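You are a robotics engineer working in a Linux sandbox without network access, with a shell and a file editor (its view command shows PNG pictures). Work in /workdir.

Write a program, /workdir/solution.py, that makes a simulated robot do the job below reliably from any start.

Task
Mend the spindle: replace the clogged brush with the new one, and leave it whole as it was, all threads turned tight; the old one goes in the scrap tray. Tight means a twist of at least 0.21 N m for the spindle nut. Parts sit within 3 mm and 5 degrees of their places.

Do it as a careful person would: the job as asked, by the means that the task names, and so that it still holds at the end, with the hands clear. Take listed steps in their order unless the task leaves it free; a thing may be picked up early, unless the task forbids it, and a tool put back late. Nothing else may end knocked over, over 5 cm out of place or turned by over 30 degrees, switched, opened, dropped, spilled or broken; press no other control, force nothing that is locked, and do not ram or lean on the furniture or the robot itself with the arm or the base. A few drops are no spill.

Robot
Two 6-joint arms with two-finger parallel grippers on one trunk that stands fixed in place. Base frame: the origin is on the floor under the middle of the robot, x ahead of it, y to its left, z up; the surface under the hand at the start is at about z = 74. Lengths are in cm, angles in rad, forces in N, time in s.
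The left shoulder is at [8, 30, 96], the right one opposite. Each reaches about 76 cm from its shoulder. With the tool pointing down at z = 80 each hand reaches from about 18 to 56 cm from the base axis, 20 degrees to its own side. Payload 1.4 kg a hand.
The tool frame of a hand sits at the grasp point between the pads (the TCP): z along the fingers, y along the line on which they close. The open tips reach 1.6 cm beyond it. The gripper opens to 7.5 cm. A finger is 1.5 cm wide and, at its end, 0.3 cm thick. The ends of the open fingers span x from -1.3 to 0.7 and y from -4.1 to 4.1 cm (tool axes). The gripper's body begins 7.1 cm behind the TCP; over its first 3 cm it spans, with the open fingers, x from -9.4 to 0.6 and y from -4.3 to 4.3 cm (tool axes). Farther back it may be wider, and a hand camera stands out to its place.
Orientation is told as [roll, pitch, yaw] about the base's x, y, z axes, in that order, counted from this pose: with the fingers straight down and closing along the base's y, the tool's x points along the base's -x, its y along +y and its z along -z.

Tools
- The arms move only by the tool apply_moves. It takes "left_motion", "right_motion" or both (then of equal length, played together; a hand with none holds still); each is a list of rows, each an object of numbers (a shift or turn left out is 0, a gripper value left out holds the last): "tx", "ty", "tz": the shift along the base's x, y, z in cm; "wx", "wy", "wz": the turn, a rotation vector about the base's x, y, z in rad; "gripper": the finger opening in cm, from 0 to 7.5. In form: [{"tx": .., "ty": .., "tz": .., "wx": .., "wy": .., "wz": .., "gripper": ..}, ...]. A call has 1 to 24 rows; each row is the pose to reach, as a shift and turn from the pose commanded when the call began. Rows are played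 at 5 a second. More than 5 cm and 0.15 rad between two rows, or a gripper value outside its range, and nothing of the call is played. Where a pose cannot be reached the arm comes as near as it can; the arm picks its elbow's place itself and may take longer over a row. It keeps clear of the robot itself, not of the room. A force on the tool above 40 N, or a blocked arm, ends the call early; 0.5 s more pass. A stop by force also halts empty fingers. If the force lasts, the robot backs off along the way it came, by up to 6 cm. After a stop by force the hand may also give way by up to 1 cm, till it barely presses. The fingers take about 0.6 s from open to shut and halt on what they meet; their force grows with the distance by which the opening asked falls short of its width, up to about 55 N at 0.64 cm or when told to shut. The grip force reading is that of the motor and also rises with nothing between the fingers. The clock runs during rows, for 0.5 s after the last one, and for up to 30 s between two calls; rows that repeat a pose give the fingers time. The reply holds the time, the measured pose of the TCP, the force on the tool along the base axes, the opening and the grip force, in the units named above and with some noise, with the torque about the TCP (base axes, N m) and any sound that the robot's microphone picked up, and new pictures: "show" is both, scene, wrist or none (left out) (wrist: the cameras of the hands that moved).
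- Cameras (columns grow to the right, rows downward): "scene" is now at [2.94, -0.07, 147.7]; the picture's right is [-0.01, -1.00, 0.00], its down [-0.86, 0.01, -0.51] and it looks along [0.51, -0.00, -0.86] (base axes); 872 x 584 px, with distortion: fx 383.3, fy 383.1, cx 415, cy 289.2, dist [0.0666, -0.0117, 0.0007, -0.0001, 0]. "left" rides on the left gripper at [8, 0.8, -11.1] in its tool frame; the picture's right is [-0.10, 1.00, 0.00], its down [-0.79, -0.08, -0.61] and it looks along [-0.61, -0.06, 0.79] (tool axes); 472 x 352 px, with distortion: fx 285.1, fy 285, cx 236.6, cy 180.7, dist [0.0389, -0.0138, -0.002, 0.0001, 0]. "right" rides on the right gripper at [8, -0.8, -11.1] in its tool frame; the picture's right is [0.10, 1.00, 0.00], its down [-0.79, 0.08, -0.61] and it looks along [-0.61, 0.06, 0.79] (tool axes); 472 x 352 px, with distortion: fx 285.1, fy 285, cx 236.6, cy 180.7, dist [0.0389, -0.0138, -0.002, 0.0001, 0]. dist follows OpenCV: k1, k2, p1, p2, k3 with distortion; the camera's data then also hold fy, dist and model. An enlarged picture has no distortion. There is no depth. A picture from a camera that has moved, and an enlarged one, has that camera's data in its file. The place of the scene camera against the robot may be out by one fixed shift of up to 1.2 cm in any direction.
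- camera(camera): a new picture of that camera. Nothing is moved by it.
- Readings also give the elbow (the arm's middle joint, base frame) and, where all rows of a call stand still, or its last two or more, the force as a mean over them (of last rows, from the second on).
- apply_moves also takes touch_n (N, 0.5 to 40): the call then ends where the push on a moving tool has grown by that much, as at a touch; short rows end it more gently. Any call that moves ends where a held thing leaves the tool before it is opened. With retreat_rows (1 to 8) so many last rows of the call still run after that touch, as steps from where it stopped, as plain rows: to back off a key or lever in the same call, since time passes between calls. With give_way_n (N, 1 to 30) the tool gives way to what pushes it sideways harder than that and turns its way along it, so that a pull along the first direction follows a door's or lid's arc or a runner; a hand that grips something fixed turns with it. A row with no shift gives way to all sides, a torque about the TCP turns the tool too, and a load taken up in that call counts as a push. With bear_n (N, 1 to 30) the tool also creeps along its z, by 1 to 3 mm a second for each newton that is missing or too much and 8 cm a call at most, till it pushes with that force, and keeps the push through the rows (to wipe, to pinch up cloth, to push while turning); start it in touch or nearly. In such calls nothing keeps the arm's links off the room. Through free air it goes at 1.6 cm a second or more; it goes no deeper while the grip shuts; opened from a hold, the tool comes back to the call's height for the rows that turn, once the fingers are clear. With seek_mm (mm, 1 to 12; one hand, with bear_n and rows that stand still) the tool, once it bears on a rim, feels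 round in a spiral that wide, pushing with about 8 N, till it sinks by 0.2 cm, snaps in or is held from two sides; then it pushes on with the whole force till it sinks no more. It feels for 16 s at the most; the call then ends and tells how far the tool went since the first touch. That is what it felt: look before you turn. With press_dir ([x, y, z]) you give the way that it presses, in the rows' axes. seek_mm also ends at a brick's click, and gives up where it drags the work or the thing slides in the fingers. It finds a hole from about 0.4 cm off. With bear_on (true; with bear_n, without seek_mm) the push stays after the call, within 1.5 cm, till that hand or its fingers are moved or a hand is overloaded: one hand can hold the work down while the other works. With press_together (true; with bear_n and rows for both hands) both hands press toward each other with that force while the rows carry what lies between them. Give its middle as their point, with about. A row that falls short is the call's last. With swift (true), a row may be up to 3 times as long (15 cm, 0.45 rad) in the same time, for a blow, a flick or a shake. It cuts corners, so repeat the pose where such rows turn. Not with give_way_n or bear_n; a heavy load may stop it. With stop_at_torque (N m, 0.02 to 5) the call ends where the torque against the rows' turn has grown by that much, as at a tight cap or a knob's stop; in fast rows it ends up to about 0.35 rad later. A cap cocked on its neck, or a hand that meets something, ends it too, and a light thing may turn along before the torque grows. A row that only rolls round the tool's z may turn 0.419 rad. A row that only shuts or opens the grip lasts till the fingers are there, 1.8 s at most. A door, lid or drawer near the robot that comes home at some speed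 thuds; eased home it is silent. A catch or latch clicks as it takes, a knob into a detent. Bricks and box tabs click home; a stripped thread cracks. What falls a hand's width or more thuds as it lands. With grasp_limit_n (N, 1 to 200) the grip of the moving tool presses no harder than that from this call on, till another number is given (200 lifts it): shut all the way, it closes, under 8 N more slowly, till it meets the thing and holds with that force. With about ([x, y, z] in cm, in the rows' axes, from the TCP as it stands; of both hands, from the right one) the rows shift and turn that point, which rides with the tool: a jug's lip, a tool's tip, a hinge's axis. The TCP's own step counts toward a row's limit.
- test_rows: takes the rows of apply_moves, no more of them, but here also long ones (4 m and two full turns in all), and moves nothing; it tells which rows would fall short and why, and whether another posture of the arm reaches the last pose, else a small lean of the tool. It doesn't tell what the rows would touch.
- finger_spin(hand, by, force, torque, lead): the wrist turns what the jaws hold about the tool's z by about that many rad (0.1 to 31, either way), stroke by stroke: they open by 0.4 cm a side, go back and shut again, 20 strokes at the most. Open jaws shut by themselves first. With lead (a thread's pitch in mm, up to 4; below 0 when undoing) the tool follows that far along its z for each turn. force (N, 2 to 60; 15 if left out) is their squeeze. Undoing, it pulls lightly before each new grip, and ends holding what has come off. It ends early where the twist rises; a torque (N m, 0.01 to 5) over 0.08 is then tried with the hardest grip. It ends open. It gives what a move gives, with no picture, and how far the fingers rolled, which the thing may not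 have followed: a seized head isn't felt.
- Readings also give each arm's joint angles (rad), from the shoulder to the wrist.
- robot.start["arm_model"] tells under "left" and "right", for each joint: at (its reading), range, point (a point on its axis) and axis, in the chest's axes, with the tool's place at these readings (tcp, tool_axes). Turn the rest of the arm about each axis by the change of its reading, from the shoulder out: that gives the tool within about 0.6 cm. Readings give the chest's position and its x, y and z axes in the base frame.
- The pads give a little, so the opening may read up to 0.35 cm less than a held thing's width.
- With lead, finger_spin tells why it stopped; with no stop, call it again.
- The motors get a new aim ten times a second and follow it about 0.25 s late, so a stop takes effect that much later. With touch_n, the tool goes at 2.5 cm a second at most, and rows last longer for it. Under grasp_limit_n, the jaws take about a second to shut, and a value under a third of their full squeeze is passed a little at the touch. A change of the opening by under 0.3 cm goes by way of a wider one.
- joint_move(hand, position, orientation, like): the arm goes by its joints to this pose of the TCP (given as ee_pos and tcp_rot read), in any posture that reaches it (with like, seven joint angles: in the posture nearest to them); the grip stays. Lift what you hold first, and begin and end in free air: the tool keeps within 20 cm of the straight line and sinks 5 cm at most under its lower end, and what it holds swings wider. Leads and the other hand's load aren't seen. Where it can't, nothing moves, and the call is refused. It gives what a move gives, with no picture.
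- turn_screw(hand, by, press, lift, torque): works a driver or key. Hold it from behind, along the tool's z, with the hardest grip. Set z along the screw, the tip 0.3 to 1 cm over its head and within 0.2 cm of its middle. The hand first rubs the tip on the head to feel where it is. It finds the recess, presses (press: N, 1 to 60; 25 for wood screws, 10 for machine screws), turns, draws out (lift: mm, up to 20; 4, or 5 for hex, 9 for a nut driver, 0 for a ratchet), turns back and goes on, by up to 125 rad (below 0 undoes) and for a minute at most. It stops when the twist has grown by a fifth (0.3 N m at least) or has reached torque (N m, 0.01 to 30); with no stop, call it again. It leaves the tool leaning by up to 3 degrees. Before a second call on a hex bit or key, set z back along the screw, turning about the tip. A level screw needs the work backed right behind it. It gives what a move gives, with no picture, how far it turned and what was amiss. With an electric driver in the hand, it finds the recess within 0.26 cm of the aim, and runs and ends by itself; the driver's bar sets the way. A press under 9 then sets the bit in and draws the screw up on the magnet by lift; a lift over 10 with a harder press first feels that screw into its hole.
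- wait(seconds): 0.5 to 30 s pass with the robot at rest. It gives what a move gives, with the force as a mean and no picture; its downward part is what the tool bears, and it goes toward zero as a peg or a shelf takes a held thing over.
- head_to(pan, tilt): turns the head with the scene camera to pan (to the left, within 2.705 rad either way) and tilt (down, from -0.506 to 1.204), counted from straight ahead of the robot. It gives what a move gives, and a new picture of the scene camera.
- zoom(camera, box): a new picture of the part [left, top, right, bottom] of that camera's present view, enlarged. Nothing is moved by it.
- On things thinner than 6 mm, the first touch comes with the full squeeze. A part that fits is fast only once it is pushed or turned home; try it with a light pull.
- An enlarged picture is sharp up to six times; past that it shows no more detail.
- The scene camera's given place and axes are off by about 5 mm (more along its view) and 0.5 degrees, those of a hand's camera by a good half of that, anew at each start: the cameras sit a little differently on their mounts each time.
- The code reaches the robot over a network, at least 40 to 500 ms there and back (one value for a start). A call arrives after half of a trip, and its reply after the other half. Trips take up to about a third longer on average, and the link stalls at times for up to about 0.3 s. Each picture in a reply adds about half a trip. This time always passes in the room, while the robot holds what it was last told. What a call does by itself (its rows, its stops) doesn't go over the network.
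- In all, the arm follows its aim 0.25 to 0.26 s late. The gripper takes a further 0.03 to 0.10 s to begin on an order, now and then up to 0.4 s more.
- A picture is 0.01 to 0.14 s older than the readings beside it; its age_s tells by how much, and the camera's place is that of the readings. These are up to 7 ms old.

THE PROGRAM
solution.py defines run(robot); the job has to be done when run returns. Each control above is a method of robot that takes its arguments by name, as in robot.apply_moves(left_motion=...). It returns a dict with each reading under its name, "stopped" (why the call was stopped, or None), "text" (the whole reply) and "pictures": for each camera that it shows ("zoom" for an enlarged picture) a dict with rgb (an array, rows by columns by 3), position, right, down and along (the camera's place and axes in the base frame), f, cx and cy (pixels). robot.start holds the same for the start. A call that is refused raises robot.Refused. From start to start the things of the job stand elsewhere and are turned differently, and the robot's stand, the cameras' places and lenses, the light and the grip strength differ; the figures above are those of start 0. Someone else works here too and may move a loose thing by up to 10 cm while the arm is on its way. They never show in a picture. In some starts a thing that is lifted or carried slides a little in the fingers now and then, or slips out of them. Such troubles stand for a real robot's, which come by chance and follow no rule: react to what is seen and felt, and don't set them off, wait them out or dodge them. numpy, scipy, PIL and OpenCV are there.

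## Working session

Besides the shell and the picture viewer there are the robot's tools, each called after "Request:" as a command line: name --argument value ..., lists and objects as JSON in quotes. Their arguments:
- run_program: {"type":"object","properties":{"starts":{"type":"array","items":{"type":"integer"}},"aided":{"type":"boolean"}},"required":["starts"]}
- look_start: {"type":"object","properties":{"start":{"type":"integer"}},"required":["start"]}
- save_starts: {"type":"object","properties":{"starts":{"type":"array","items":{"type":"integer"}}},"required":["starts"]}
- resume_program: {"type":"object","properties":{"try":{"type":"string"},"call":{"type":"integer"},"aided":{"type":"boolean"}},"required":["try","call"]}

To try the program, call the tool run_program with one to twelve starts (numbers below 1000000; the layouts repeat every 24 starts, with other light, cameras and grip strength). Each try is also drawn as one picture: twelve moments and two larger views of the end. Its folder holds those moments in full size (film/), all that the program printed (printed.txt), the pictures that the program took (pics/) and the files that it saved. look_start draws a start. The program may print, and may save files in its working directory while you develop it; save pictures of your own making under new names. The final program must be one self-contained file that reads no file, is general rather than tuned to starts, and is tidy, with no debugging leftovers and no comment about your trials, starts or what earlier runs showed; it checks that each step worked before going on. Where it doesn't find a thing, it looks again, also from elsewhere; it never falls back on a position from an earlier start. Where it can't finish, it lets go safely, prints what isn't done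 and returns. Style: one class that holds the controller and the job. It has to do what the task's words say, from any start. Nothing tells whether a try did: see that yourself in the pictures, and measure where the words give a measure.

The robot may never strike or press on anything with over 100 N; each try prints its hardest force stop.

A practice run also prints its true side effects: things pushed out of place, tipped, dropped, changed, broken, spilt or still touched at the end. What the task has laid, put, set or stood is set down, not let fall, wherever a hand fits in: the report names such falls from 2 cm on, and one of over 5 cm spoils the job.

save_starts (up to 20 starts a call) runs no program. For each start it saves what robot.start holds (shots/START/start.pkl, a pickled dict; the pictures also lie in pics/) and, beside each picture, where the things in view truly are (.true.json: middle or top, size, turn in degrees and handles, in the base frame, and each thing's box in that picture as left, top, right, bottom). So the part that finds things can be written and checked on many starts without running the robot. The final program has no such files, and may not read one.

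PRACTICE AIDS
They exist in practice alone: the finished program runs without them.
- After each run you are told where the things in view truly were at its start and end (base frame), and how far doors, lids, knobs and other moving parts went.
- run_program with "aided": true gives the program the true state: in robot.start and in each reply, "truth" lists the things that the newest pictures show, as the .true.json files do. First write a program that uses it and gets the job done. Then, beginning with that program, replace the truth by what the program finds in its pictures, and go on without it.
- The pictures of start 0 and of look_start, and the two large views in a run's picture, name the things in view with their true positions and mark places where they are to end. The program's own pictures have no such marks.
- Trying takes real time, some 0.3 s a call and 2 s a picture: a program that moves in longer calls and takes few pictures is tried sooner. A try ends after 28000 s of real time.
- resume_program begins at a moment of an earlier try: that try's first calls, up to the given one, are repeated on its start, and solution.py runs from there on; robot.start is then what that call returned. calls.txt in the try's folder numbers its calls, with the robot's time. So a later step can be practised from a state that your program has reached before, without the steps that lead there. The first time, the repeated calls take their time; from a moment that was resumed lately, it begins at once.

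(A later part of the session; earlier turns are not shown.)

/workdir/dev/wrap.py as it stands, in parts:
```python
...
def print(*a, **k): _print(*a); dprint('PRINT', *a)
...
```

```bash
cd /workdir; grep -vE "^   fit|glide|nudge|swing|shut_hand" runs/016_start13/dev.txt | cut -c1-230 | sed -n 1,140p
```

```text
#0 t=0.0 free_hands []
#0 t=0.0 survey []
   silhouette #9 yellow sup 0.96 [34.11 13.98 74.  ] yaw 107 {'name': 'scrap tray', 'centre': [33.5, 14.3, 75.6], 'size': [13.0, 12.0, 3.2], 'yaw': -72.0, 'tilt': 0, 'foot_top_z': [74.0, 77.2]}
   silhouette #10 red sup 0.89 [ 33.82 -20.78  74.  ] yaw -10 False
   silhouette #10 red sup 0.82 [ 31.85 -19.48  76.72] yaw 147 False
   shows new brush True seen 1.01 red 0.73
  #10 see_loose new brush True table rise 0.00 (array([ 33.79, -20.71,  75.98]), 'tip 0') ([33.5, -20.4, 76.0], 0)
#10 t=6.8 move ['spindle nut', False]
#10 t=6.8 unscrew ['right']
   shows spindle nut True seen 1.02 red 0.00
  #18 see_on_shaft spindle nut True spindle rise 0.01  ([39.3, -6.0, 89.1], 0)
  #81 inspect_grip [] -> True held [-0.04 -0.07 16.88] lean [0.5  0.26] true [39.2, -6.1, 91.6] 1 t 177.7 tip [-0.13 -0.13 16.92] rot [0.0, -0.183, 0.66] F [-0.3, -0.9, -0.9] T [0.02, -0.03, 0.03] w 2.71 57.5
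#81 t=177.7 put_aside ['right']
   bare #83 True [ 42. -18.  74.]
#83 t=183.0 set_down ['right', '.', 0.0, 1.6]
  #84 inspect_grip [] -> True held [  1.99 -11.65   4.61] lean [ 0.21 -0.11] true [41.5, -17.5, 79.5] 0 t 183.0 tip [  1.87 -11.7    4.66] rot [-0.002, -0.187, 0.368] F [-2.4, -0.5, -0.3] T [0.04, 0.03, -0.05] w 2.71 57.4
   silhouette #89 grey sup 0.66 [ 42.3 -17.9  74. ] yaw 2 False
   silhouette #89 grey sup 0.67 [ 42.32 -17.17  75.38] yaw 68 False
   shows spindle nut True seen 1.02 red 0.00
  #89 see_loose spindle nut True table rise 0.00 (array([ 42.06, -17.98,  74.78]), 'tip 0') ([41.9, -17.6, 74.8], 0)
#89 t=193.2 move ['clamp flange', False]
#89 t=193.2 take ['clamp flange', '.']
   shows clamp flange True seen 1.02 red 0.00
  #91 see_on_shaft clamp flange True spindle rise -0.02  ([39.3, -6.0, 87.7], 0)
  #95 inspect_grip [] -> True held [ 0.03  0.06 16.73] lean [0.8  0.17] true [39.3, -6.0, 91.3] 1 t 204.8 tip [-0.08 -0.02 17.16] rot [0.0, -0.188, 0.659] F [0.2, 0.3, -0.5] T [0.07, 0.0, 0.04] w 4.03 58.4
#95 t=204.8 put_aside ['right']
   bare #97 True [28. -4. 74.]
#97 t=209.5 set_down ['right', '.', 0.0, 1.6]
  #98 inspect_grip [] -> True held [-11.71   2.     4.75] lean [0.13 0.18] true [27.7, -4.6, 79.2] 1 t 209.5 tip [-11.79   1.85   5.18] rot [-0.005, -0.193, 1.083] F [-1.7, -1.6, 0.1] T [-0.03, 0.03, -0.01] w 4.03 58.1
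   silhouette #103 blue sup 0.90 [28.2 -4.  74. ] yaw 9 False
   silhouette #103 blue sup 0.78 [27.98 -4.62 76.05] yaw 60 False
   shows clamp flange True seen 1.01 red 0.00
  #103 see_loose clamp flange True table rise 0.00 (array([28.19, -4.05, 74.58]), 'tip 1') ([27.9, -4.3, 74.5], 0)
#103 t=219.5 move ['clogged brush', True]
#103 t=219.5 take ['clogged brush', '.']
   shows clogged brush True seen 1.01 red 0.00
  #105 see_on_shaft clogged brush True spindle rise -0.05  ([39.3, -6.0, 85.2], 0)
  #109 inspect_grip [] -> True held [ 0.14  0.15 16.52] lean [-0.96  0.83] true [39.2, -6.1, 92.7] 1 t 232.0 tip [-0.09  0.05 18.15] rot [0.0, -0.192, 0.656] F [1.0, -0.4, -1.6] T [0.03, 0.02, 0.01] w 5.39 57.6
#109 t=232.0 put_in_tray ['right']
  #111 inspect_grip [] -> True held [-10.13  14.96   7.14] lean [-0.14  0.62] true [29.0, 8.3, 83.0] 2 t 236.4 tip [-10.29  14.88   8.72] rot [0.021, -0.187, 0.869] F [2.2, 2.4, -0.6] T [0.04, -0.03, 0.07] w 5.39 57.8
   silhouette #112 yellow sup 0.84 [34.41 15.08 74.  ] yaw 108 {'name': 'scrap tray', 'centre': [33.5, 14.3, 75.6], 'size': [13.0, 12.0, 3.2], 'yaw': -72.0, 'tilt': 0, 'foot_top_z': [74.0, 77.2]}
PRINT Setback: the hand cannot bring the clogged brush to the tray.
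#112 t=236.4 free_hands []
  #113 inspect_grip [] -> True held [-10.12  14.93   7.14] lean [-0.24  0.94] true [29.0, 8.3, 83.0] 2 t 236.4 tip [-10.29  14.88   8.72] rot [0.021, -0.187, 0.869] F [2.2, 2.4, -0.6] T [0.04, -0.03, 0.07] w 5.39 57.8
#113 t=236.4 put_aside ['right']
   bare #115 True [ 28. -12.  74.]
#115 t=242.1 set_down ['right', '.', 0.0, 1.6]
  #116 inspect_grip [] -> True held [-11.65  -5.62   4.36] lean [0.08 0.3 ] true [27.6, -12.2, 80.5] 2 t 242.1 tip [-11.84  -5.76   5.99] rot [0.033, -0.185, 0.894] F [1.5, 1.6, -1.1] T [-0.06, 0.0, 0.01] w 5.39 58.2
   silhouette #121 dark sup 0.88 [ 27.8 -12.3  74. ] yaw -5 False
   silhouette #121 dark sup 0.82 [ 28.39 -10.96  76.72] yaw 67 False
   shows clogged brush True seen 1.01 red 0.00
  #121 see_loose clogged brush True table rise 0.00 (array([ 27.98, -12.04,  75.76]), 'tip 0') ([27.6, -12.2, 76.0], 0)
#121 t=251.6 survey []
   silhouette #124 yellow sup 0.96 [34.11 13.99 74.  ] yaw 107 {'name': 'scrap tray', 'centre': [33.5, 14.3, 75.6], 'size': [13.0, 12.0, 3.2], 'yaw': -72.0, 'tilt': 0, 'foot_top_z': [74.0, 77.2]}
   silhouette #125 red sup 0.89 [ 33.74 -20.77  74.  ] yaw -10 False
   silhouette #125 red sup 0.83 [ 31.87 -19.47  76.72] yaw 147 False
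   shows new brush True seen 1.01 red 0.73
  #125 see_loose new brush True table rise 0.00 (array([ 33.79, -20.71,  75.98]), 'tip 0') ([33.5, -20.4, 76.0], 0)
   silhouette #126 dark sup 0.88 [ 27.9  -12.52  74.  ] yaw 2 False
   silhouette #126 dark sup 0.77 [ 25.93 -11.49  76.72] yaw 152 False
   shows clogged brush True seen 1.01 red 0.00
  #126 see_loose clogged brush True table rise 0.00 (array([ 27.93, -12.46,  76.04]), 'tip 0') ([27.6, -12.2, 76.0], 0)
   silhouette #127 blue sup 0.87 [28.23 -4.53 74.  ] yaw -11 False
   silhouette #127 blue sup 0.56 [27.29 -4.44 76.05] yaw 171 False
   shows clamp flange True seen 1.01 red 0.00
  #127 see_loose clamp flange True table rise 0.00 (array([28.24, -4.51, 74.5 ]), 'tip 1') ([27.9, -4.3, 74.5], 0)
   silhouette #128 grey sup 0.76 [ 42.24 -17.96  74.  ] yaw -30 False
   silhouette #128 grey sup 0.78 [ 43.01 -18.14  75.38] yaw -17 False
   shows spindle nut True seen 1.02 red 0.00
  #128 see_loose spindle nut True table rise 0.00 (array([ 42.18, -17.88,  74.82]), 'tip 0') ([41.9, -17.6, 74.8], 0)
#128 t=255.8 move ['clogged brush', True]
#128 t=255.8 take ['clogged brush', '.']
   silhouette #130 dark sup 0.89 [ 27.83 -12.16  74.  ] yaw 2 False
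   silhouette #130 dark sup 0.81 [ 26.77 -11.11  76.72] yaw 119 False
   shows clogged brush True seen 1.00 red 0.00
  #130 see_loose clogged brush True table rise 0.00 (array([ 27.97, -12.02,  75.78]), 'tip 0') ([27.6, -12.2, 76.0], 0)
  #134 inspect_grip [] -> True held [-11.83  -5.83   4.66] lean [-1.02  0.57] true [27.5, -12.4, 80.7] 1 t 272.2 tip [-11.81  -5.72   5.9 ] rot [0.005, -0.194, 0.894] F [0.2, -0.4, -1.9] T [-0.01, -0.03, 0.01] w 5.35 57.7
#134 t=272.2 put_in_tray ['right']
  #136 inspect_grip [] -> True held [-10.32  15.1    7.19] lean [-0.32  0.34] true [28.8, 8.5, 83.0] 2 t 276.6 tip [-10.3   15.25   8.41] rot [0.025, -0.188, 0.869] F [-0.5, -1.9, 0.4] T [0.01, -0.01, -0.01] w 5.35 57.6
   silhouette #137 yellow sup 0.86 [34.41 15.09 74.  ] yaw 108 {'name': 'scrap tray', 'centre': [33.5, 14.3, 75.6], 'size': [13.0, 12.0, 3.2], 'yaw': -72.0, 'tilt': 0, 'foot_top_z': [74.0, 77.2]}
PRINT Setback: the hand cannot bring the clogged brush to the tray.
#137 t=276.6 free_hands []
  #138 inspect_grip [] -> True held [-10.31  15.08   7.2 ] lean [-0.48  0.57] true [28.8, 8.5, 83.0] 2 t 276.6 tip [-10.3   15.25   8.41] rot [0.025, -0.188, 0.869] F [-0.5, -1.9, 0.4] T [0.01, -0.01, -0.01] w 5.35 57.6
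#138 t=276.6 put_aside ['right']
   bare #141 True [ 40. -30.  74.]
#141 t=286.1 set_down ['right', '.', 0.0, 1.6]
  #142 inspect_grip [] -> True held [ -0.09 -23.61   4.77] lean [ 0.1  -0.34] true [39.3, -29.3, 81.1] 3 t 286.1 tip [  0.36 -23.56   6.03] rot [0.038, -0.19, 0.037] F [-1.9, -0.3, -1.5] T [-0.01, -0.06, 0.08] w 5.23 57.7
   silhouette #147 dark sup 0.87 [ 39.7 -29.9  74. ] yaw -3 False
   silhouette #147 dark sup 0.79 [ 37.   -30.12  76.72] yaw -177 False
   shows clogged brush True seen 1.01 red 0.00
  #147 see_loose clogged brush True table rise 0.00 (array([ 39.82, -29.93,  75.78]), 'tip 1') ([39.8, -29.4, 76.0], 0)
#147 t=295.3 survey []
   silhouette #150 yellow sup 0.96 [34.12 14.08 74.  ] yaw 108 {'name': 'scrap tray', 'centre': [33.5, 14.3, 75.6], 'size': [13.0, 12.0, 3.2], 'yaw': -72.0, 'tilt': 0, 'foot_top_z': [74.0, 77.2]}
   silhouette #151 red sup 0.89 [ 33.75 -20.78  74.  ] yaw -10 False
   silhouette #151 red sup 0.82 [ 31.83 -19.41  76.72] yaw 144 False
   shows new brush True seen 1.01 red 0.73
  #151 see_loose new brush True table rise 0.00 (array([ 33.79, -20.71,  75.98]), 'tip 0') ([33.5, -20.4, 76.0], 0)
   silhouette #152 dark sup 0.90 [ 39.96 -29.67  74.  ] yaw 7 False
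   silhouette #152 dark sup 0.87 [ 37.99 -28.14  76.72] yaw 142 False
   shows clogged brush True seen 1.01 red 0.00
  #152 see_loose clogged brush True table rise 0.00 (array([ 40.02, -29.68,  75.97]), 'tip 0') ([39.8, -29.4, 76.0], 0)
   silhouette #153 blue sup 0.86 [28.24 -4.51 74.  ] yaw 8 False
   silhouette #153 blue sup 0.56 [28.39 -4.57 76.05] yaw -7 False
   shows clamp flange True seen 1.01 red 0.00
  #153 see_loose clamp flange True table rise 0.00 (array([28.24, -4.51, 74.5 ]), 'tip 1') ([27.9, -4.3, 74.5], 0)
   silhouette #154 grey sup 0.76 [ 42.26 -17.96  74.  ] yaw 1 False
   silhouette #154 grey sup 0.78 [ 42.92 -18.18  75.38] yaw -21 False
   shows spindle nut True seen 1.02 red 0.00
  #154 see_loose spindle nut True table rise 0.00 (array([ 42.18, -17.88,  74.81]), 'tip 0') ([41.9, -17.6, 74.8], 0)
#154 t=298.7 move ['clogged brush', True]
#154 t=298.7 take ['clogged brush', '.']
   silhouette #156 dark sup 0.78 [ 34.72 -30.78  74.  ] yaw 0 False
   silhouette #156 dark sup 0.67 [ 34.2  -28.85  76.72] yaw 105 False
   shows clogged brush False seen 0.40 red 0.00
  #156 see_loose clogged brush False lost rise 0.00  ([34.8, -30.5, 76.0], 0)
PRINT Setback: the clogged brush is not where it was.
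#156 t=306.6 free_hands []
#156 t=306.6 survey []
   silhouette #159 yellow sup 0.96 [34.12 13.98 74.  ] yaw 107 {'name': 'scrap tray', 'centre': [33.5, 14.3, 75.6], 'size': [13.0, 12.0, 3.2], 'yaw': -72.0, 'tilt': 0, 'foot_top_z': [74.0, 77.2]}
   silhouette #160 red sup 0.89 [ 33.74 -20.76  74.  ] yaw 3 False
   silhouette #160 red sup 0.82 [ 31.89 -19.42  76.72] yaw 145 False
   shows new brush True seen 1.01 red 0.73
  #160 see_loose new brush True table rise 0.00 (array([ 33.8 , -20.71,  75.97]), 'tip 0') ([33.5, -20.4, 76.0], 0)
   silhouette #161 dark sup 0.90 [ 34.93 -30.73  74.  ] yaw -10 False
   silhouette #161 dark sup 0.86 [ 33.34 -29.09  76.72] yaw 134 False
   shows clogged brush True seen 1.01 red 0.00
  #161 see_loose clogged brush True table rise 0.00 (array([ 34.99, -30.74,  75.99]), 'tip 0') ([34.8, -30.5, 76.0], 0)
   silhouette #162 blue sup 0.86 [28.24 -4.51 74.  ] yaw 8 False
   silhouette #162 blue sup 0.57 [28.48 -4.58 76.05] yaw -7 False
   shows clamp flange True seen 1.01 red 0.00
  #162 see_loose clamp flange True table rise 0.00 (array([28.24, -4.51, 74.5 ]), 'tip 1') ([27.9, -4.3, 74.5], 0)
   silhouette #163 grey sup 0.76 [ 42.24 -17.96  74.  ] yaw -30 False
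   silhouette #163 grey sup 0.78 [ 43.01 -18.14  75.38] yaw -17 False
   shows spindle nut True seen 1.02 red 0.00
  #163 see_loose spindle nut True table rise 0.00 (array([ 42.18, -17.88,  74.82]), 'tip 0') ([41.9, -17.6, 74.8], 0)
#163 t=310.3 move ['clogged brush', True]
#163 t=310.3 take ['clogged brush', '.']
   silhouette #165 dark sup 0.89 [ 34.59 -30.94  74.  ] yaw -5 False
   silhouette #165 dark sup 0.80 [ 32.86 -29.16  76.72] yaw 128 False
   shows clogged brush True seen 1.01 red 0.00
```

```bash
cd /workdir && cat /tmp/m1.txt /tmp/m2.txt | python -c "
import sys,re
for l in sys.stdin:
    p=l.strip().split(' | '); h=p[0].split(' ')[:6]
    k=[i for i,x in enumerate(p) if 'DROP' in x]
    if not k: print(l[:300]); continue
    d=p[k[0]]; d=d[d.index('DROP'):]; n=d.split()[1]
    print(' '.join(h),d,'|',' | '.join(x[:90] for x in p[k[0]+1:] if (' '+n+' ') in x or 'SETB' in x or 'slack' in x)[:260])
"
```

```text
0 OK cpu 4 sim 442 DROP nut at [-1.9 -7.6] tip 0 head -26 | R nut t25 w5.3 z0.4->shaft
1 OK cpu 4 sim 422 DROP nut at [-6.5 -2.1] tip 0 head 145 | R nut t30 w5.3 z0.4->shaft
2 OK cpu 5 sim 468 DROP nut at [ 1.8 -7.6] tip 0 head 7 | R nut t30 w5.3 z0.4->[ -1. -13.] | L nut t16 w5.3 z0.4->shaft
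3 OK cpu 3 sim 420 DROP nut at [-6.5  3.8] tip 0 head 80 | R nut t25 w5.3 z0.4->shaft
4 OK cpu 3 sim 422 DROP nut at [ 4.1 -7.6] tip 0 head 32 | R nut t25 w5.3 z0.4->shaft
5 FAIL cpu 4 sim 272 DROP nut at [6.5 3.6] tip 180 head 170 | SETBACK no hand can get at the spindle nut in ['move'] | SETBACK no hand can get at the spindle nut in ['move'] | SETBACK no hand can get at the spindle nut in ['move'] | SETBACK no hand can get at the spindle nut in ['move']
6 OK cpu 5 sim 446 DROP nut at [-6.5  3.8] tip 0 head 35 | L nut t25 w5.3 z0.4->shaft
7 OK cpu 4 sim 442 DROP nut at [6.5 4.2] tip 0 head -69 | L nut t12 w4.0 z0.4->shaft
8 OK cpu 3 sim 420 DROP nut at [ 0.6 12.8] tip 0 head -46 | R nut t16 w5.3 z0.4->shaft
9 OK cpu 5 sim 450 DROP nut at [-4.6  7.6] tip 90 head -66 | L nut t30 w5.3 z1.0->[ 1. 13.] tip22 | L nut t12 w5.3 z0.4->shaft
10 OK cpu 8 sim 509 DROP nut at [-4.   7.6] tip 180 head -120 | L nut t45 w5.3 z0.4->[-2. 13.] tip97 | R nut t40 w5.3 z1.0->[  6. -13.] tip12 | R nut t12 w5.3 z0.4->shaft
11 OK cpu 4 sim 444 DROP nut at [-0.2  7.6] tip 0 head 18 | L nut t25 w5.3 z0.4->shaft
12 OK cpu 7 sim 501 DROP nut at [ 0.2 -7.6] tip 180 head 30 | R nut t45 w5.3 z0.4->[ -0. -13.] tip97 | L nut t40 w5.3 z1.0->[-0. 19.] tip12 | L nut t16 w5.3 z0.4->shaft
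13 OK cpu 3 sim 421 DROP nut at [-11.3 -12.1] tip 0 head 135 | R nut t12 w5.3 z0.4->shaft
14 OK cpu 7 sim 474 DROP nut at [ 0.7 -7.6] tip 180 head -37 | R nut t45 w5.3 z0.4->[  1. -10.] tip97 | R nut t25 w5.3 z1.0->[  1. -10.] tip27 | R nut t20 w5.3 z0.4->shaft
15 OK cpu 6 sim 497 DROP nut at [ -2.5 -14.1] tip 180 head -19 | R nut t45 w5.3 z0.4->[ -0. -17.] tip97 | L nut t40 w5.3 z1.0->[ 6. 17.] tip12 | L nut t16 w5.3 z0.4->shaft
16 OK cpu 3 sim 423 DROP nut at [5.6 8. ] tip 0 head 36 | L nut t20 w5.3 z0.4->shaft
17 OK cpu 8 sim 469 DROP nut at [-6.5  2.9] tip 180 head -140 | L nut t45 w5.3 z0.4->[-11.   3.] tip97 | L nut t45 w5.3 z1.0->[-11.   3.] tip7 | L nut t12 w5.3 z0.4->shaft
18 OK cpu 7 sim 498 DROP nut at [-6.5 -3.5] tip 180 head -140 | R nut t35 w5.3 z0.4->[  1. -13.] tip107 | L nut t40 w5.3 z1.0->[ 1. 13.] tip12 | L nut t12 w5.3 z0.4->shaft
19 OK cpu 5 sim 466 DROP nut at [-0.1  7.6] tip 0 head 106 | L nut t25 w5.3 z0.4->shaft
20 OK cpu 3 sim 421 DROP nut at [-6.5 -0.7] tip 0 head -56 | L nut t30 w5.3 z0.4->shaft
21 OK cpu 4 sim 475 DROP nut at [  1.1 -11.7] tip 0 head 5 | L nut t16 w5.3 z0.4->shaft
22 OK cpu 7 sim 469 DROP nut at [-6.5  2. ] tip 180 head 136 | R nut t45 w5.3 z0.4->[  2. -14.] tip97 | R nut t40 w5.3 z1.0->[  2. -14.] tip12 | R nut t12 w5.3 z0.4->shaft
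23 OK cpu 4 sim 421 DROP nut at [-1.6 -7.6] tip 0 head 138 | R nut t25 w5.3 z0.4->shaft
0 OK cpu 9 sim 503 DROP nut at [-4.8 10.1] tip 180 head -140 | L nut t45 w5.3 z0.4->[-10.   4.] tip97 | L nut t35 w5.3 z1.0->[-10.   4.] tip17 | R nut t12 w5.3 z0.4->shaft
1 OK cpu 4 sim 446 DROP nut at [ 2.1 10.4] tip 0 head -70 | L nut t16 w5.3 z0.4->shaft
2 OK cpu 4 sim 421 DROP nut at [-6.5 -2. ] tip 0 head -21 | L nut t30 w5.3 z0.4->shaft
3 OK cpu 8 sim 497 DROP nut at [-3.1  7.6] tip 180 head -87 | L nut t30 w5.3 z0.4->[ 7. 13.] tip125 | R nut t20 w5.3 z1.0->[ -1. -13.] tip32 | R nut t12 w5.3 z0.4->shaft
4 OK cpu 7 sim 491 DROP nut at [ 1.3 11.2] tip 90 head 87 | L nut t12 w5.3 z1.0->[ -0. -12.] tip57 | R nut t-10 w5.3 z1.0->[  2. -12.] tip35 | R nut t12 w5.3 z0.4->shaft
5 OK cpu 5 sim 451 DROP nut at [ -8.6 -13.5] tip 0 head 98 | R nut t12 w5.3 z0.4->shaft
6 OK cpu 4 sim 447 DROP nut at [ 9.3 10.3] tip 0 head 15 | L nut t12 w5.3 z0.4->shaft
7 OK cpu 5 sim 445 DROP nut at [-7.4  2.6] tip 0 head 123 | L nut t25 w5.3 z0.4->shaft
8 OK cpu 4 sim 421 DROP nut at [-6.5  3.1] tip 0 head -60 | R nut t25 w5.3 z0.4->shaft
9 OK cpu 6 sim 449 DROP nut at [  2.2 -11.4] tip 90 head 35 | L nut t45 w5.3 z1.0->[ 1. 13.] tip7 | L nut t12 w5.3 z0.4->shaft
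10 FAIL cpu 5 sim 288 DROP nut at [-1.6  7.6] tip 90 head 19 | SETBACK no hand can get at the spindle nut in ['move'] | SETBACK no hand can get at the spindle nut in ['move'] | SETBACK no hand can get at the spindle nut in ['move'] | SETBACK no hand can get at the spindle nut in ['move']
11 OK cpu 5 sim 450 DROP nut at [-6.5 -3.9] tip 0 head -135 | R nut t25 w5.3 z0.4->shaft
12 FAIL cpu 107 sim 1855 DROP nut at [ -3.7 -14. ] tip 90 head -99 | R nut t-0 w5.3 z1.0->[  8. -13.] tip45 | R nut t6 w5.3 z1.0->[  8. -13.] tip51 | R nut t6 w5.3 z1.0->[  8. -13.] tip51 | R nut t6 w5.3 z1.0->[  8. -13.] tip51 | R nut t6 w5.3 z1.0->[  8. -13.] tip51 | R nut t6 w5.3 z1.0->[  8. -13.] tip51 | R nut t6 w5.3 z1.0-
13 OK cpu 3 sim 421 DROP nut at [ 2.4 -7.6] tip 0 head -88 | R nut t25 w5.3 z0.4->shaft
14 OK cpu 3 sim 423 DROP nut at [-6.5 -3.8] tip 0 head 138 | R nut t25 w5.3 z0.4->shaft
15 OK cpu 3 sim 421 DROP nut at [-6.5 -2.7] tip 0 head -112 | R nut t30 w5.3 z0.4->shaft
16 OK cpu 3 sim 422 DROP nut at [-1.5  7.6] tip 0 head 114 | L nut t25 w5.3 z0.4->shaft
17 OK cpu 4 sim 420 DROP nut at [-6.5 -3.3] tip 0 head -91 | L nut t30 w5.3 z0.4->shaft
18 OK cpu 4 sim 440 DROP nut at [-6.5 -3.8] tip 0 head -50 | R nut t25 w5.3 z0.4->shaft
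19 OK cpu 9 sim 530 DROP nut at [-3.2 -7.6] tip 180 head -46 | R nut t45 w5.3 z0.4->[ -5. -13.] tip97 | L nut t45 w5.3 z1.0->[-11.   1.] tip7 | L nut t16 w5.3 z0.4->shaft
20 FAIL cpu 4 sim 268 DROP nut at [6.5 1.9] tip 180 head -120 | SETBACK no hand can get at the spindle nut in ['move'] | SETBACK no hand can get at the spindle nut in ['move'] | SETBACK no hand can get at the spindle nut in ['move'] | SETBACK no hand can get at the spindle nut in ['move']
21 OK cpu 4 sim 473 DROP nut at [-11.3  11. ] tip 0 head 72 | L nut t12 w5.3 z0.4->shaft
22 FAIL cpu 4 sim 268 DROP nut at [6.5 0.5] tip 0 head 130 | SETBACK no hand can get at the spindle nut in ['move'] | SETBACK no hand can get at the spindle nut in ['move'] | SETBACK no hand can get at the spindle nut in ['move'] | SETBACK no hand can get at the spindle nut in ['move']
23 OK cpu 3 sim 421 DROP nut at [ 0.9 -7.6] tip 0 head -16 | R nut t25 w5.3 z0.4->shaft
0 OK cpu 4 sim 436 DROP flange at [-1.9 -8.3] tip 0 head -26 | R flange t25 w6.7 z0.2->shaft
2 OK cpu 7 sim 466 DROP flange at [ 1.8 -8.3] tip 0 head 7 | R flange t25 w6.7 z0.2->[-11.  -1.] | L flange t16 w6.7 z0.2->shaft
4 OK cpu 4 sim 443 DROP flange at [3.4 8.3] tip 0 head 13 | L flange t25 w6.7 z0.2->shaft
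6 OK cpu 5 sim 446 DROP flange at [-7.2  3.8] tip 0 head 35 | L flange t25 w6.7 z0.2->shaft
8 OK cpu 4 sim 420 DROP flange at [ 0.6 12.8] tip 0 head -46 | R flange t16 w6.7 z0.2->shaft
10 OK cpu 4 sim 442 DROP flange at [-4.   8.3] tip 0 head -120 | L flange t20 w6.7 z0.2->shaft
12 OK cpu 4 sim 423 DROP flange at [ 0.2 -8.3] tip 0 head 30 | R flange t25 w6.7 z0.2->shaft
14 OK cpu 4 sim 423 DROP flange at [ 0.7 -8.3] tip 0 head -37 | R flange t25 w6.7 z0.2->shaft
16 OK cpu 4 sim 422 DROP flange at [ -4.2 -12.7] tip 0 head -34 | L flange t12 w6.7 z0.2->shaft
18 OK cpu 4 sim 441 DROP flange at [-7.2 -3.5] tip 0 head -140 | R flange t25 w6.7 z0.2->shaft
20 OK cpu 4 sim 421 DROP flange at [-7.2 -0.7] tip 0 head -56 | L flange t25 w6.7 z0.2->shaft
22 OK cpu 4 sim 421 DROP flange at [-7.2  2. ] tip 0 head 136 | R flange t25 w6.7 z0.2->shaft
1 OK cpu 5 sim 472 DROP new at [-7.9 -2.1] tip 0 head 145 | R new t16 w7.5 z1.2->shaft
3 OK cpu 4 sim 442 DROP new at [-7.9  3.8] tip 0 head 80 | R new t16 w7.5 z1.2->shaft
5 OK cpu 4 sim 454 DROP new at [7.9 3.6] tip 0 head 170 | L new t16 w7.5 z1.2->shaft
7 OK cpu 5 sim 467 DROP new at [-7.9 -0.2] tip 0 head 63 | R new t16 w7.5 z1.2->shaft
9 OK cpu 5 sim 468 DROP new at [-4.6  9. ] tip 90 head -66 | L new t35 w7.5 z1.9->[-11.   3.] tip17 | L new t16 w7.5 z1.2->shaft
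11 OK cpu 5 sim 459 DROP new at [3.6 9. ] tip 0 head 136 | L new t12 w7.5 z1.2->shaft
13 OK cpu 4 sim 440 DROP new at [-11.3 -12.1] tip 0 head 135 | R new t12 w7.5 z1.2->shaft
15 OK cpu 5 sim 468 DROP new at [6.3 9.1] tip 0 head -44 | L new t16 w7.5 z1.2->shaft
17 OK cpu 5 sim 442 DROP new at [-7.9 -4.4] tip 0 head 160 | L new t20 w7.5 z1.2->shaft
19 OK cpu 5 sim 459 DROP new at [-7.9  4.4] tip 0 head 169 | L new t16 w7.5 z1.2->shaft
21 OK cpu 5 sim 511 DROP new at [ -9.5 -10.7] tip 0 head 32 | L new t12 w7.5 z1.2->shaft
23 OK cpu 6 sim 478 DROP new at [-1.6 -9. ] tip 0 head 138 | R new t12 w7.5 z1.2->shaft
0 OK cpu 6 sim 464 DROP clogged at [-1.9 -9. ] tip 0 head -26 | R clogged t30 w7.5 z1.2->tray
2 OK cpu 5 sim 444 DROP clogged at [7.9 0.6] tip 0 head -119 | L clogged t20 w7.5 z1.2->tray
4 OK cpu 5 sim 460 DROP clogged at [3.4 9. ] tip 0 head 13 | L clogged t16 w7.5 z1.2->tray
6 OK cpu 6 sim 465 DROP clogged at [ 7.9 -2.3] tip 0 head 30 | L clogged t12 w7.5 z1.2->tray
8 OK cpu 4 sim 442 DROP clogged at [-9.6 -5.1] tip 0 head 63 | R clogged t12 w7.5 z1.2->tray
10 OK cpu 6 sim 492 DROP clogged at [ 7.9 -0.1] tip 0 head -99 | SETBACK there is no clear way for the hand in ['move', 'put_in_tray', 'travel'] | R clogged t16 w7.5 z1.2->[10. -7.] | R clogged t16 w7.5 z1.2->tray
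12 OK cpu 4 sim 445 DROP clogged at [ 0.2 -9. ] tip 0 head 30 | R clogged t16 w7.5 z1.2->tray
14 OK cpu 5 sim 446 DROP clogged at [ 0.7 -9. ] tip 0 head -37 | R clogged t12 w7.5 z1.2->tray
16 OK cpu 5 sim 444 DROP clogged at [-8.8 -4.1] tip 0 head 119 | L clogged t12 w7.5 z1.2->tray
18 OK cpu 5 sim 462 DROP clogged at [-7.9 -3.5] tip 0 head -140 | R clogged t16 w7.5 z1.2->tray
20 OK cpu 5 sim 443 DROP clogged at [2.8 9. ] tip 0 head -96 | L clogged t12 w7.5 z1.2->tray
22 OK cpu 4 sim 442 DROP clogged at [-7.9  2. ] tip 0 head 136 | R clogged t16 w7.5 z1.2->tray
```

```bash
cd /workdir && grep -vE "^   fit|glide|nudge|swing|shut_hand|silhouette .* False$" runs/016_start7/dev.txt | sed -E "s/\{'name': 'scrap tray', 'centre': ([^]]*\]).*'yaw': ([-0-9.]*).*/true \1 \2/; s/ rot \[.*T \[[^]]*\]//; s/array//" | cut -c1-190 | grep -v "shows .* True" | sed -n 1,150p
```

```text
#0 t=0.0 free_hands []
#0 t=0.0 survey []
   silhouette #9 yellow sup 0.97 [24.73 19.36 74.  ] yaw 117 true [24.5, 19.7, 75.6] -64.0
  #10 see_loose new brush True table rise 0.00 (([ 42.42, -16.72,  75.95]), 'tip 0') ([42.4, -16.3, 76.0], 0)
#10 t=6.1 move ['spindle nut', False]
#10 t=6.1 unscrew ['left']
  #18 see_on_shaft spindle nut True spindle rise 0.04  ([39.3, 4.0, 89.1], 0)
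  #81 inspect_grip [] -> True held [-0.09 -0.06 17.3 ] lean [ 0.32 -0.43] true [39.3, 4.0, 92.1] 1 t 164.3 tip [-0.1  -0.07 17.54] w 2.66 52.8
#81 t=164.3 put_aside ['left']
   #82 t=167.4 STOPPED=stopped in row 9 (left hand): the held thing left the tool; the commanded pose is now the measured one TEXT ['heard: thud', 'stopped in row 9 (left hand): the held thi
PRINT Setback: the hand was stopped on its way (stopped in row 9 (left hand): the held thing left the tool; the commanded pose is now the measured one).
#82 t=167.4 free_hands []
#83 t=168.8 survey []
   silhouette #86 yellow sup 0.96 [24.29 20.17 74.  ] yaw 120 true [24.2, 20.7, 75.6] -60.0
  #87 see_loose new brush True table rise 0.00 (([ 42.4 , -16.71,  75.99]), 'tip 0') ([42.4, -16.3, 76.0], 0)
  #88 see_loose spindle nut True tray rise 0.00 (([22.7 , 24.82, 75.33]), 'tip 1') ([22.6, 25.3, 75.2], 0)
#88 t=172.1 move ['clamp flange', False]
#88 t=172.1 take ['clamp flange', '.']
  #90 see_on_shaft clamp flange True spindle rise -0.06  ([39.3, 4.0, 87.7], 0)
  #94 inspect_grip [] -> True held [ 0.02 -0.15 17.11] lean [ 0.35 -0.25] true [39.3, 3.9, 91.7] 1 t 185.2 tip [ 0.01 -0.15 17.61] w 4.01 53.0
#94 t=185.2 put_aside ['left']
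   bare #96 True [40. 16. 74.]
#96 t=189.5 set_down ['left', '.', 0.0, 1.6]
  #97 inspect_grip [] -> True held [ 0.21 12.48  4.86] lean [ 0.21 -0.15] true [39.4, 16.4, 79.5] 0 t 189.5 tip [ 0.21 12.48  5.34] w 4.01 52.4
  #102 see_loose clamp flange True table rise 0.00 (([40.08, 15.87, 74.39]), 'tip 0') ([39.9, 16.3, 74.5], 0)
#102 t=197.6 move ['clogged brush', True]
#102 t=197.6 take ['clogged brush', '.']
  #111 see_on_shaft clogged brush True spindle rise -0.08  ([39.3, 4.0, 85.2], 0)
   #114 t=225.6 STOPPED=stopped in row 11 (right hand): the held thing left the tool; the commanded pose is now the measured one TEXT ['stopped in row 11 (right hand): the held thing left th
PRINT Setback: the clogged brush did not come up (stopped in row 11 (right hand): the held thing left the tool; the commanded pose is now the measured one).
#114 t=225.6 free_hands []
#116 t=228.1 survey []
   silhouette #119 yellow sup 0.96 [24.29 20.18 74.  ] yaw 120 true [24.2, 20.7, 75.6] -60.0
  #120 see_loose new brush True table rise 0.00 (([ 42.42, -16.72,  75.95]), 'tip 0') ([42.4, -16.3, 76.0], 0)
  #121 see_loose clogged brush False lost rise 0.00  ([39.3, 4.0, 85.2], 0)
  #122 see_loose clogged brush False lost rise 0.00  ([39.3, 4.0, 85.2], 0)
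  #123 see_loose clamp flange True table rise 0.00 (([40.07, 15.85, 74.38]), 'tip 1') ([39.9, 16.3, 74.5], 0)
  #124 see_loose spindle nut True tray rise 0.00 (([22.7 , 24.82, 75.33]), 'tip 1') ([22.6, 25.3, 75.2], 0)
#124 t=232.3 search ['clogged brush']
  #126 see_on_shaft clogged brush True spindle rise -0.07  ([39.3, 4.0, 85.2], 0)
#126 t=241.3 move ['clogged brush', True]
#126 t=241.3 take ['clogged brush', '.']
  #129 see_on_shaft clogged brush True spindle rise -0.11  ([39.3, 4.0, 85.2], 0)
  #133 inspect_grip [] -> True held [ 0.33  0.24 16.65] lean [0.67 0.82] true [39.2, 3.9, 93.0] 1 t 259.1 tip [ 0.02 -0.11 18.14] w 5.26 52.3
#133 t=259.1 put_in_tray ['right']
  #135 inspect_grip [] -> True held [-15.11   9.22   7.25] lean [-0.12  0.8 ] true [24.0, 12.5, 83.3] 0 t 263.1 tip [-15.09   8.89   8.65] w 5.26 53.3
   silhouette #136 yellow sup 0.91 [24.39 21.48 74.  ] yaw 120 true [24.2, 20.7, 75.6] -60.0
#137 t=265.9 set_down ['right', '.', 0.0, 1.0]
  #138 inspect_grip [] -> True held [-14.99  17.87   5.05] lean [0.03 0.1 ] true [24.0, 21.1, 80.9] 0 t 265.9 tip [-15.03  17.52   6.44] w 5.26 52.8
  #143 see_loose clogged brush True tray rise 0.00 (([24.27, 21.63, 76.47]), 'tip 0') ([24.0, 21.2, 76.4], 0)
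#143 t=274.0 move ['new brush', True]
#143 t=274.0 take ['new brush', '.']
  #145 see_loose new brush True table rise 0.00 (([ 42.28, -16.94,  75.82]), 'tip 1') ([42.4, -16.3, 76.0], 0)
  #149 inspect_grip [] -> True held [  2.36 -20.52   4.05] lean [-0.51 -0.08] true [41.8, -16.4, 80.2] 1 t 285.6 tip [  2.71 -20.38   5.48] w 5.38 51.5
#149 t=285.6 slide_on ['right']
  #151 inspect_grip [] -> True held [-0.11 -0.2  17.04] lean [0.27 0.56] true [39.1, 3.9, 93.0] 0 t 290.1 tip [ 0.23  0.16 18.41] w 5.38 51.2
  #155 inspect_grip [] -> True held [-0.05 -0.04 14.57] lean [0.3  0.46] true [39.2, 4.1, 90.6] 0 t 294.9 tip [ 0.26  0.3  15.96] w 5.38 51.5
  #159 see_on_shaft new brush True spindle rise -0.05  ([39.3, 4.0, 85.2], 0)
#159 t=302.4 move ['clamp flange', True]
#159 t=302.4 take ['clamp flange', '.']
   shows clamp flange False seen 0.21 red 0.00
  #162 see_loose clamp flange False lost rise 0.00  ([39.7, 22.3, 74.5], 0)
PRINT Setback: the clamp flange is not where it was.
#162 t=310.9 free_hands []
#162 t=310.9 survey []
   silhouette #165 yellow sup 0.92 [24.42 20.26 74.  ] yaw 120 true [24.2, 20.7, 75.6] -60.0
  #166 see_loose clogged brush True tray rise 0.00 (([24.22, 20.86, 76.17]), 'tip 1') ([24.0, 21.2, 76.4], 0)
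  #167 see_loose clamp flange True table rise 0.00 (([39.86, 21.85, 74.44]), 'tip 1') ([39.7, 22.3, 74.5], 0)
  #168 see_loose spindle nut True tray rise 0.00 (([22.7 , 24.83, 75.3 ]), 'tip 0') ([22.6, 25.3, 75.2], 0)
#168 t=316.1 move ['clamp flange', True]
#168 t=316.1 take ['clamp flange', '.']
  #170 see_loose clamp flange True table rise 0.00 (([39.91, 21.86, 74.37]), 'tip 0') ([39.7, 22.3, 74.5], 0)
  #174 inspect_grip [] -> True held [ 0.24 18.09  4.38] lean [ 0.48 -0.14] true [39.4, 22.1, 79.1] 1 t 329.0 tip [ 0.42 18.05  4.74] w 4.12 53.3
#174 t=329.0 slide_on ['left']
  #176 inspect_grip [] -> True held [ 0.02  0.01 17.  ] lean [-0.42 -0.11] true [39.3, 4.1, 91.6] 0 t 333.2 tip [ 0.16 -0.12 17.35] w 4.12 53.0
  #181 inspect_grip [] -> True held [-0.02 -0.07 15.23] lean [-0.14 -0.17] true [39.2, 4.0, 89.8] 0 t 339.2 tip [ 0.14 -0.21 15.57] w 4.12 52.8
  #185 see_on_shaft clamp flange True spindle rise -0.04  ([39.3, 4.0, 87.7], 0)
#185 t=345.3 move ['spindle nut', True]
#185 t=345.3 take ['spindle nut', '.']
   shows spindle nut False seen 0.40 red 0.00
  #187 see_loose spindle nut False lost rise 0.00  ([22.6, 25.3, 75.2], 0)
PRINT Setback: the spindle nut is not where it was.
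#187 t=350.3 free_hands []
#188 t=354.4 survey []
   silhouette #191 yellow sup 0.92 [24.42 20.26 74.  ] yaw 120 true [24.2, 20.7, 75.6] -60.0
  #192 see_loose clogged brush True tray rise 0.00 (([24.21, 20.86, 76.18]), 'tip 1') ([24.0, 21.2, 76.4], 0)
  #193 see_loose spindle nut True tray rise 0.00 (([24.26, 13.11, 75.35]), 'tip 89') ([22.6, 25.3, 75.2], 0)
#193 t=358.3 move ['spindle nut', True]
#193 t=358.3 take ['spindle nut', '.']
  #196 see_loose spindle nut False lost rise 0.00  ([22.6, 25.3, 75.2], 0)
PRINT Setback: the spindle nut is not where it was.
#196 t=372.1 free_hands []
#197 t=376.4 survey []
   silhouette #200 yellow sup 0.91 [24.5  20.36 74.  ] yaw 120 true [24.2, 20.7, 75.6] -60.0
  #201 see_loose clogged brush False lost rise 0.00  ([24.0, 21.2, 76.4], 0)
  #202 see_loose clogged brush True tray rise 0.00 (([24.21, 20.85, 76.18]), 'tip 1') ([24.0, 21.2, 76.4], 0)
  #203 see_loose spindle nut False lost rise 0.00  ([22.6, 25.3, 75.2], 0)
#203 t=381.6 search ['spindle nut']
  #205 see_on_shaft spindle nut False lost rise 0.00  ([22.6, 25.3, 75.2], 0)
  #207 see_on_shaft spindle nut False lost rise 0.00  ([22.6, 25.3, 75.2], 0)
  #210 see_loose spindle nut False lost rise 0.00  ([22.6, 25.3, 75.2], 0)
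  #211 see_loose spindle nut False lost rise 0.00  ([22.6, 25.3, 75.2], 0)
  #212 see_loose spindle nut False lost rise 0.00  ([22.6, 25.3, 75.2], 0)
  #213 see_loose spindle nut False lost rise 0.00  ([22.6, 25.3, 75.2], 0)
  #216 see_loose spindle nut True tray rise 0.00 (([22.48, 24.7 , 75.35]), 'tip 0') ([22.6, 25.3, 75.2], 0)
#216 t=421.0 move ['spindle nut', True]
#216 t=421.0 take ['spindle nut', '.']
  #218 see_loose spindle nut True tray rise 0.00 (([22.62, 24.91, 75.27]), 'tip 0') ([22.6, 25.3, 75.2], 0)
  #222 inspect_grip [] -> True held [-16.9   21.33   5.25] lean [ 0.71 -0.59] true [22.5, 25.3, 80.0] 0 t 436.1 tip [-16.9   21.33   5.82] w 2.69 53.4
#222 t=436.1 put_aside ['left']
   bare #224 True [40. 16. 74.]
#224 t=440.6 set_down ['left', '.', 0.0, 1.6]
  #225 inspect_grip [] -> True held [ 0.53 12.18  4.51] lean [-0.44  0.5 ] true [39.8, 16.0, 79.5] 1 t 440.6 tip [ 0.47 12.2   5.14] w 2.69 52.7
  #230 see_loose spindle nut True table rise 0.00 (([40.  , 15.74, 74.71]), 'tip 0') ([39.9, 16.1, 74.8], 0)
#230 t=448.6 move ['spindle nut', True]
#230 t=448.6 take ['spindle nut', '.']
  #232 see_loose spindle nut True table rise 0.00 (([40.04, 15.72, 74.74]), 'tip 0') ([39.9, 16.1, 74.8], 0)
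  #236 inspect_grip [] -> True held [ 0.39 12.34  4.57] lean [ 0.52 -0.61] true [39.7, 16.2, 79.4] 1 t 458.0 tip [ 0.36 12.33  5.25] w 2.67 53.2
#236 t=458.0 slide_on ['left']
  #238 inspect_grip [] -> True held [ 0.13  0.05 17.12] lean [ 0.03 -0.19] true [39.5, 4.1, 91.9] 0 t 461.6 tip [ 0.09  0.07 17.81] w 2.67 52.6
  #243 inspect_grip [] -> True held [-0.02 -0.03 15.07] lean [-0.17 -0.06] true [39.3, 4.0, 89.8] 0 t 467.6 tip [-0.06 -0.01 15.76] w 2.67 53.2
  #246 see_on_shaft spindle nut True spindle rise 0.72  ([39.3, 4.0, 89.8], 0)
#246 t=470.7 screw_down ['left', '.']
  #264 see_on_shaft spindle nut True spindle rise 0.47  ([39.3, 4.0, 89.6], 0)
  #282 see_on_shaft spindle nut True spindle rise 0.25  ([39.3, 4.0, 89.4], 0)
  #300 see_on_shaft spindle nut True spindle rise 0.03  ([39.3, 4.0, 89.2], 0)
   #308 t=611.0 STOPPED=stopped in row 9 (left hand): the torque grew by the amount asked; the commanded pose is now the measured one TEXT ['stopped in row 9 (left hand): the torque grew by 
  #310 see_on_shaft spindle nut True spindle rise -0.04  ([39.3, 4.0, 89.1], 0)
PRINT The nut took a twist of 0.69 N m.
  #327 see_on_shaft spindle nut True spindle rise -0.02  ([39.3, 4.0, 89.1], 0)
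#327 t=635.4 free_hands []
#328 t=637.2 survey []
   silhouette #331 yellow sup 0.93 [24.27 20.25 74.  ] yaw 120 true [24.2, 20.7, 75.6] -60.0
  #332 see_loose clogged brush False lost rise 0.00  ([24.4, 19.6, 76.4], 0)
  #333 see_loose clogged brush True tray rise 0.00 (([24.6 , 19.28, 76.19]), 'tip 1') ([24.4, 19.6, 76.4], 0)
#333 t=641.0 withdraw []
#333 t=641.0 free_hands []
PRINT The spindle is whole with its new brush, and the clogged one is in the scrap tray.
PRINT DEV real 1086 s cpu 78 s calls 333
```

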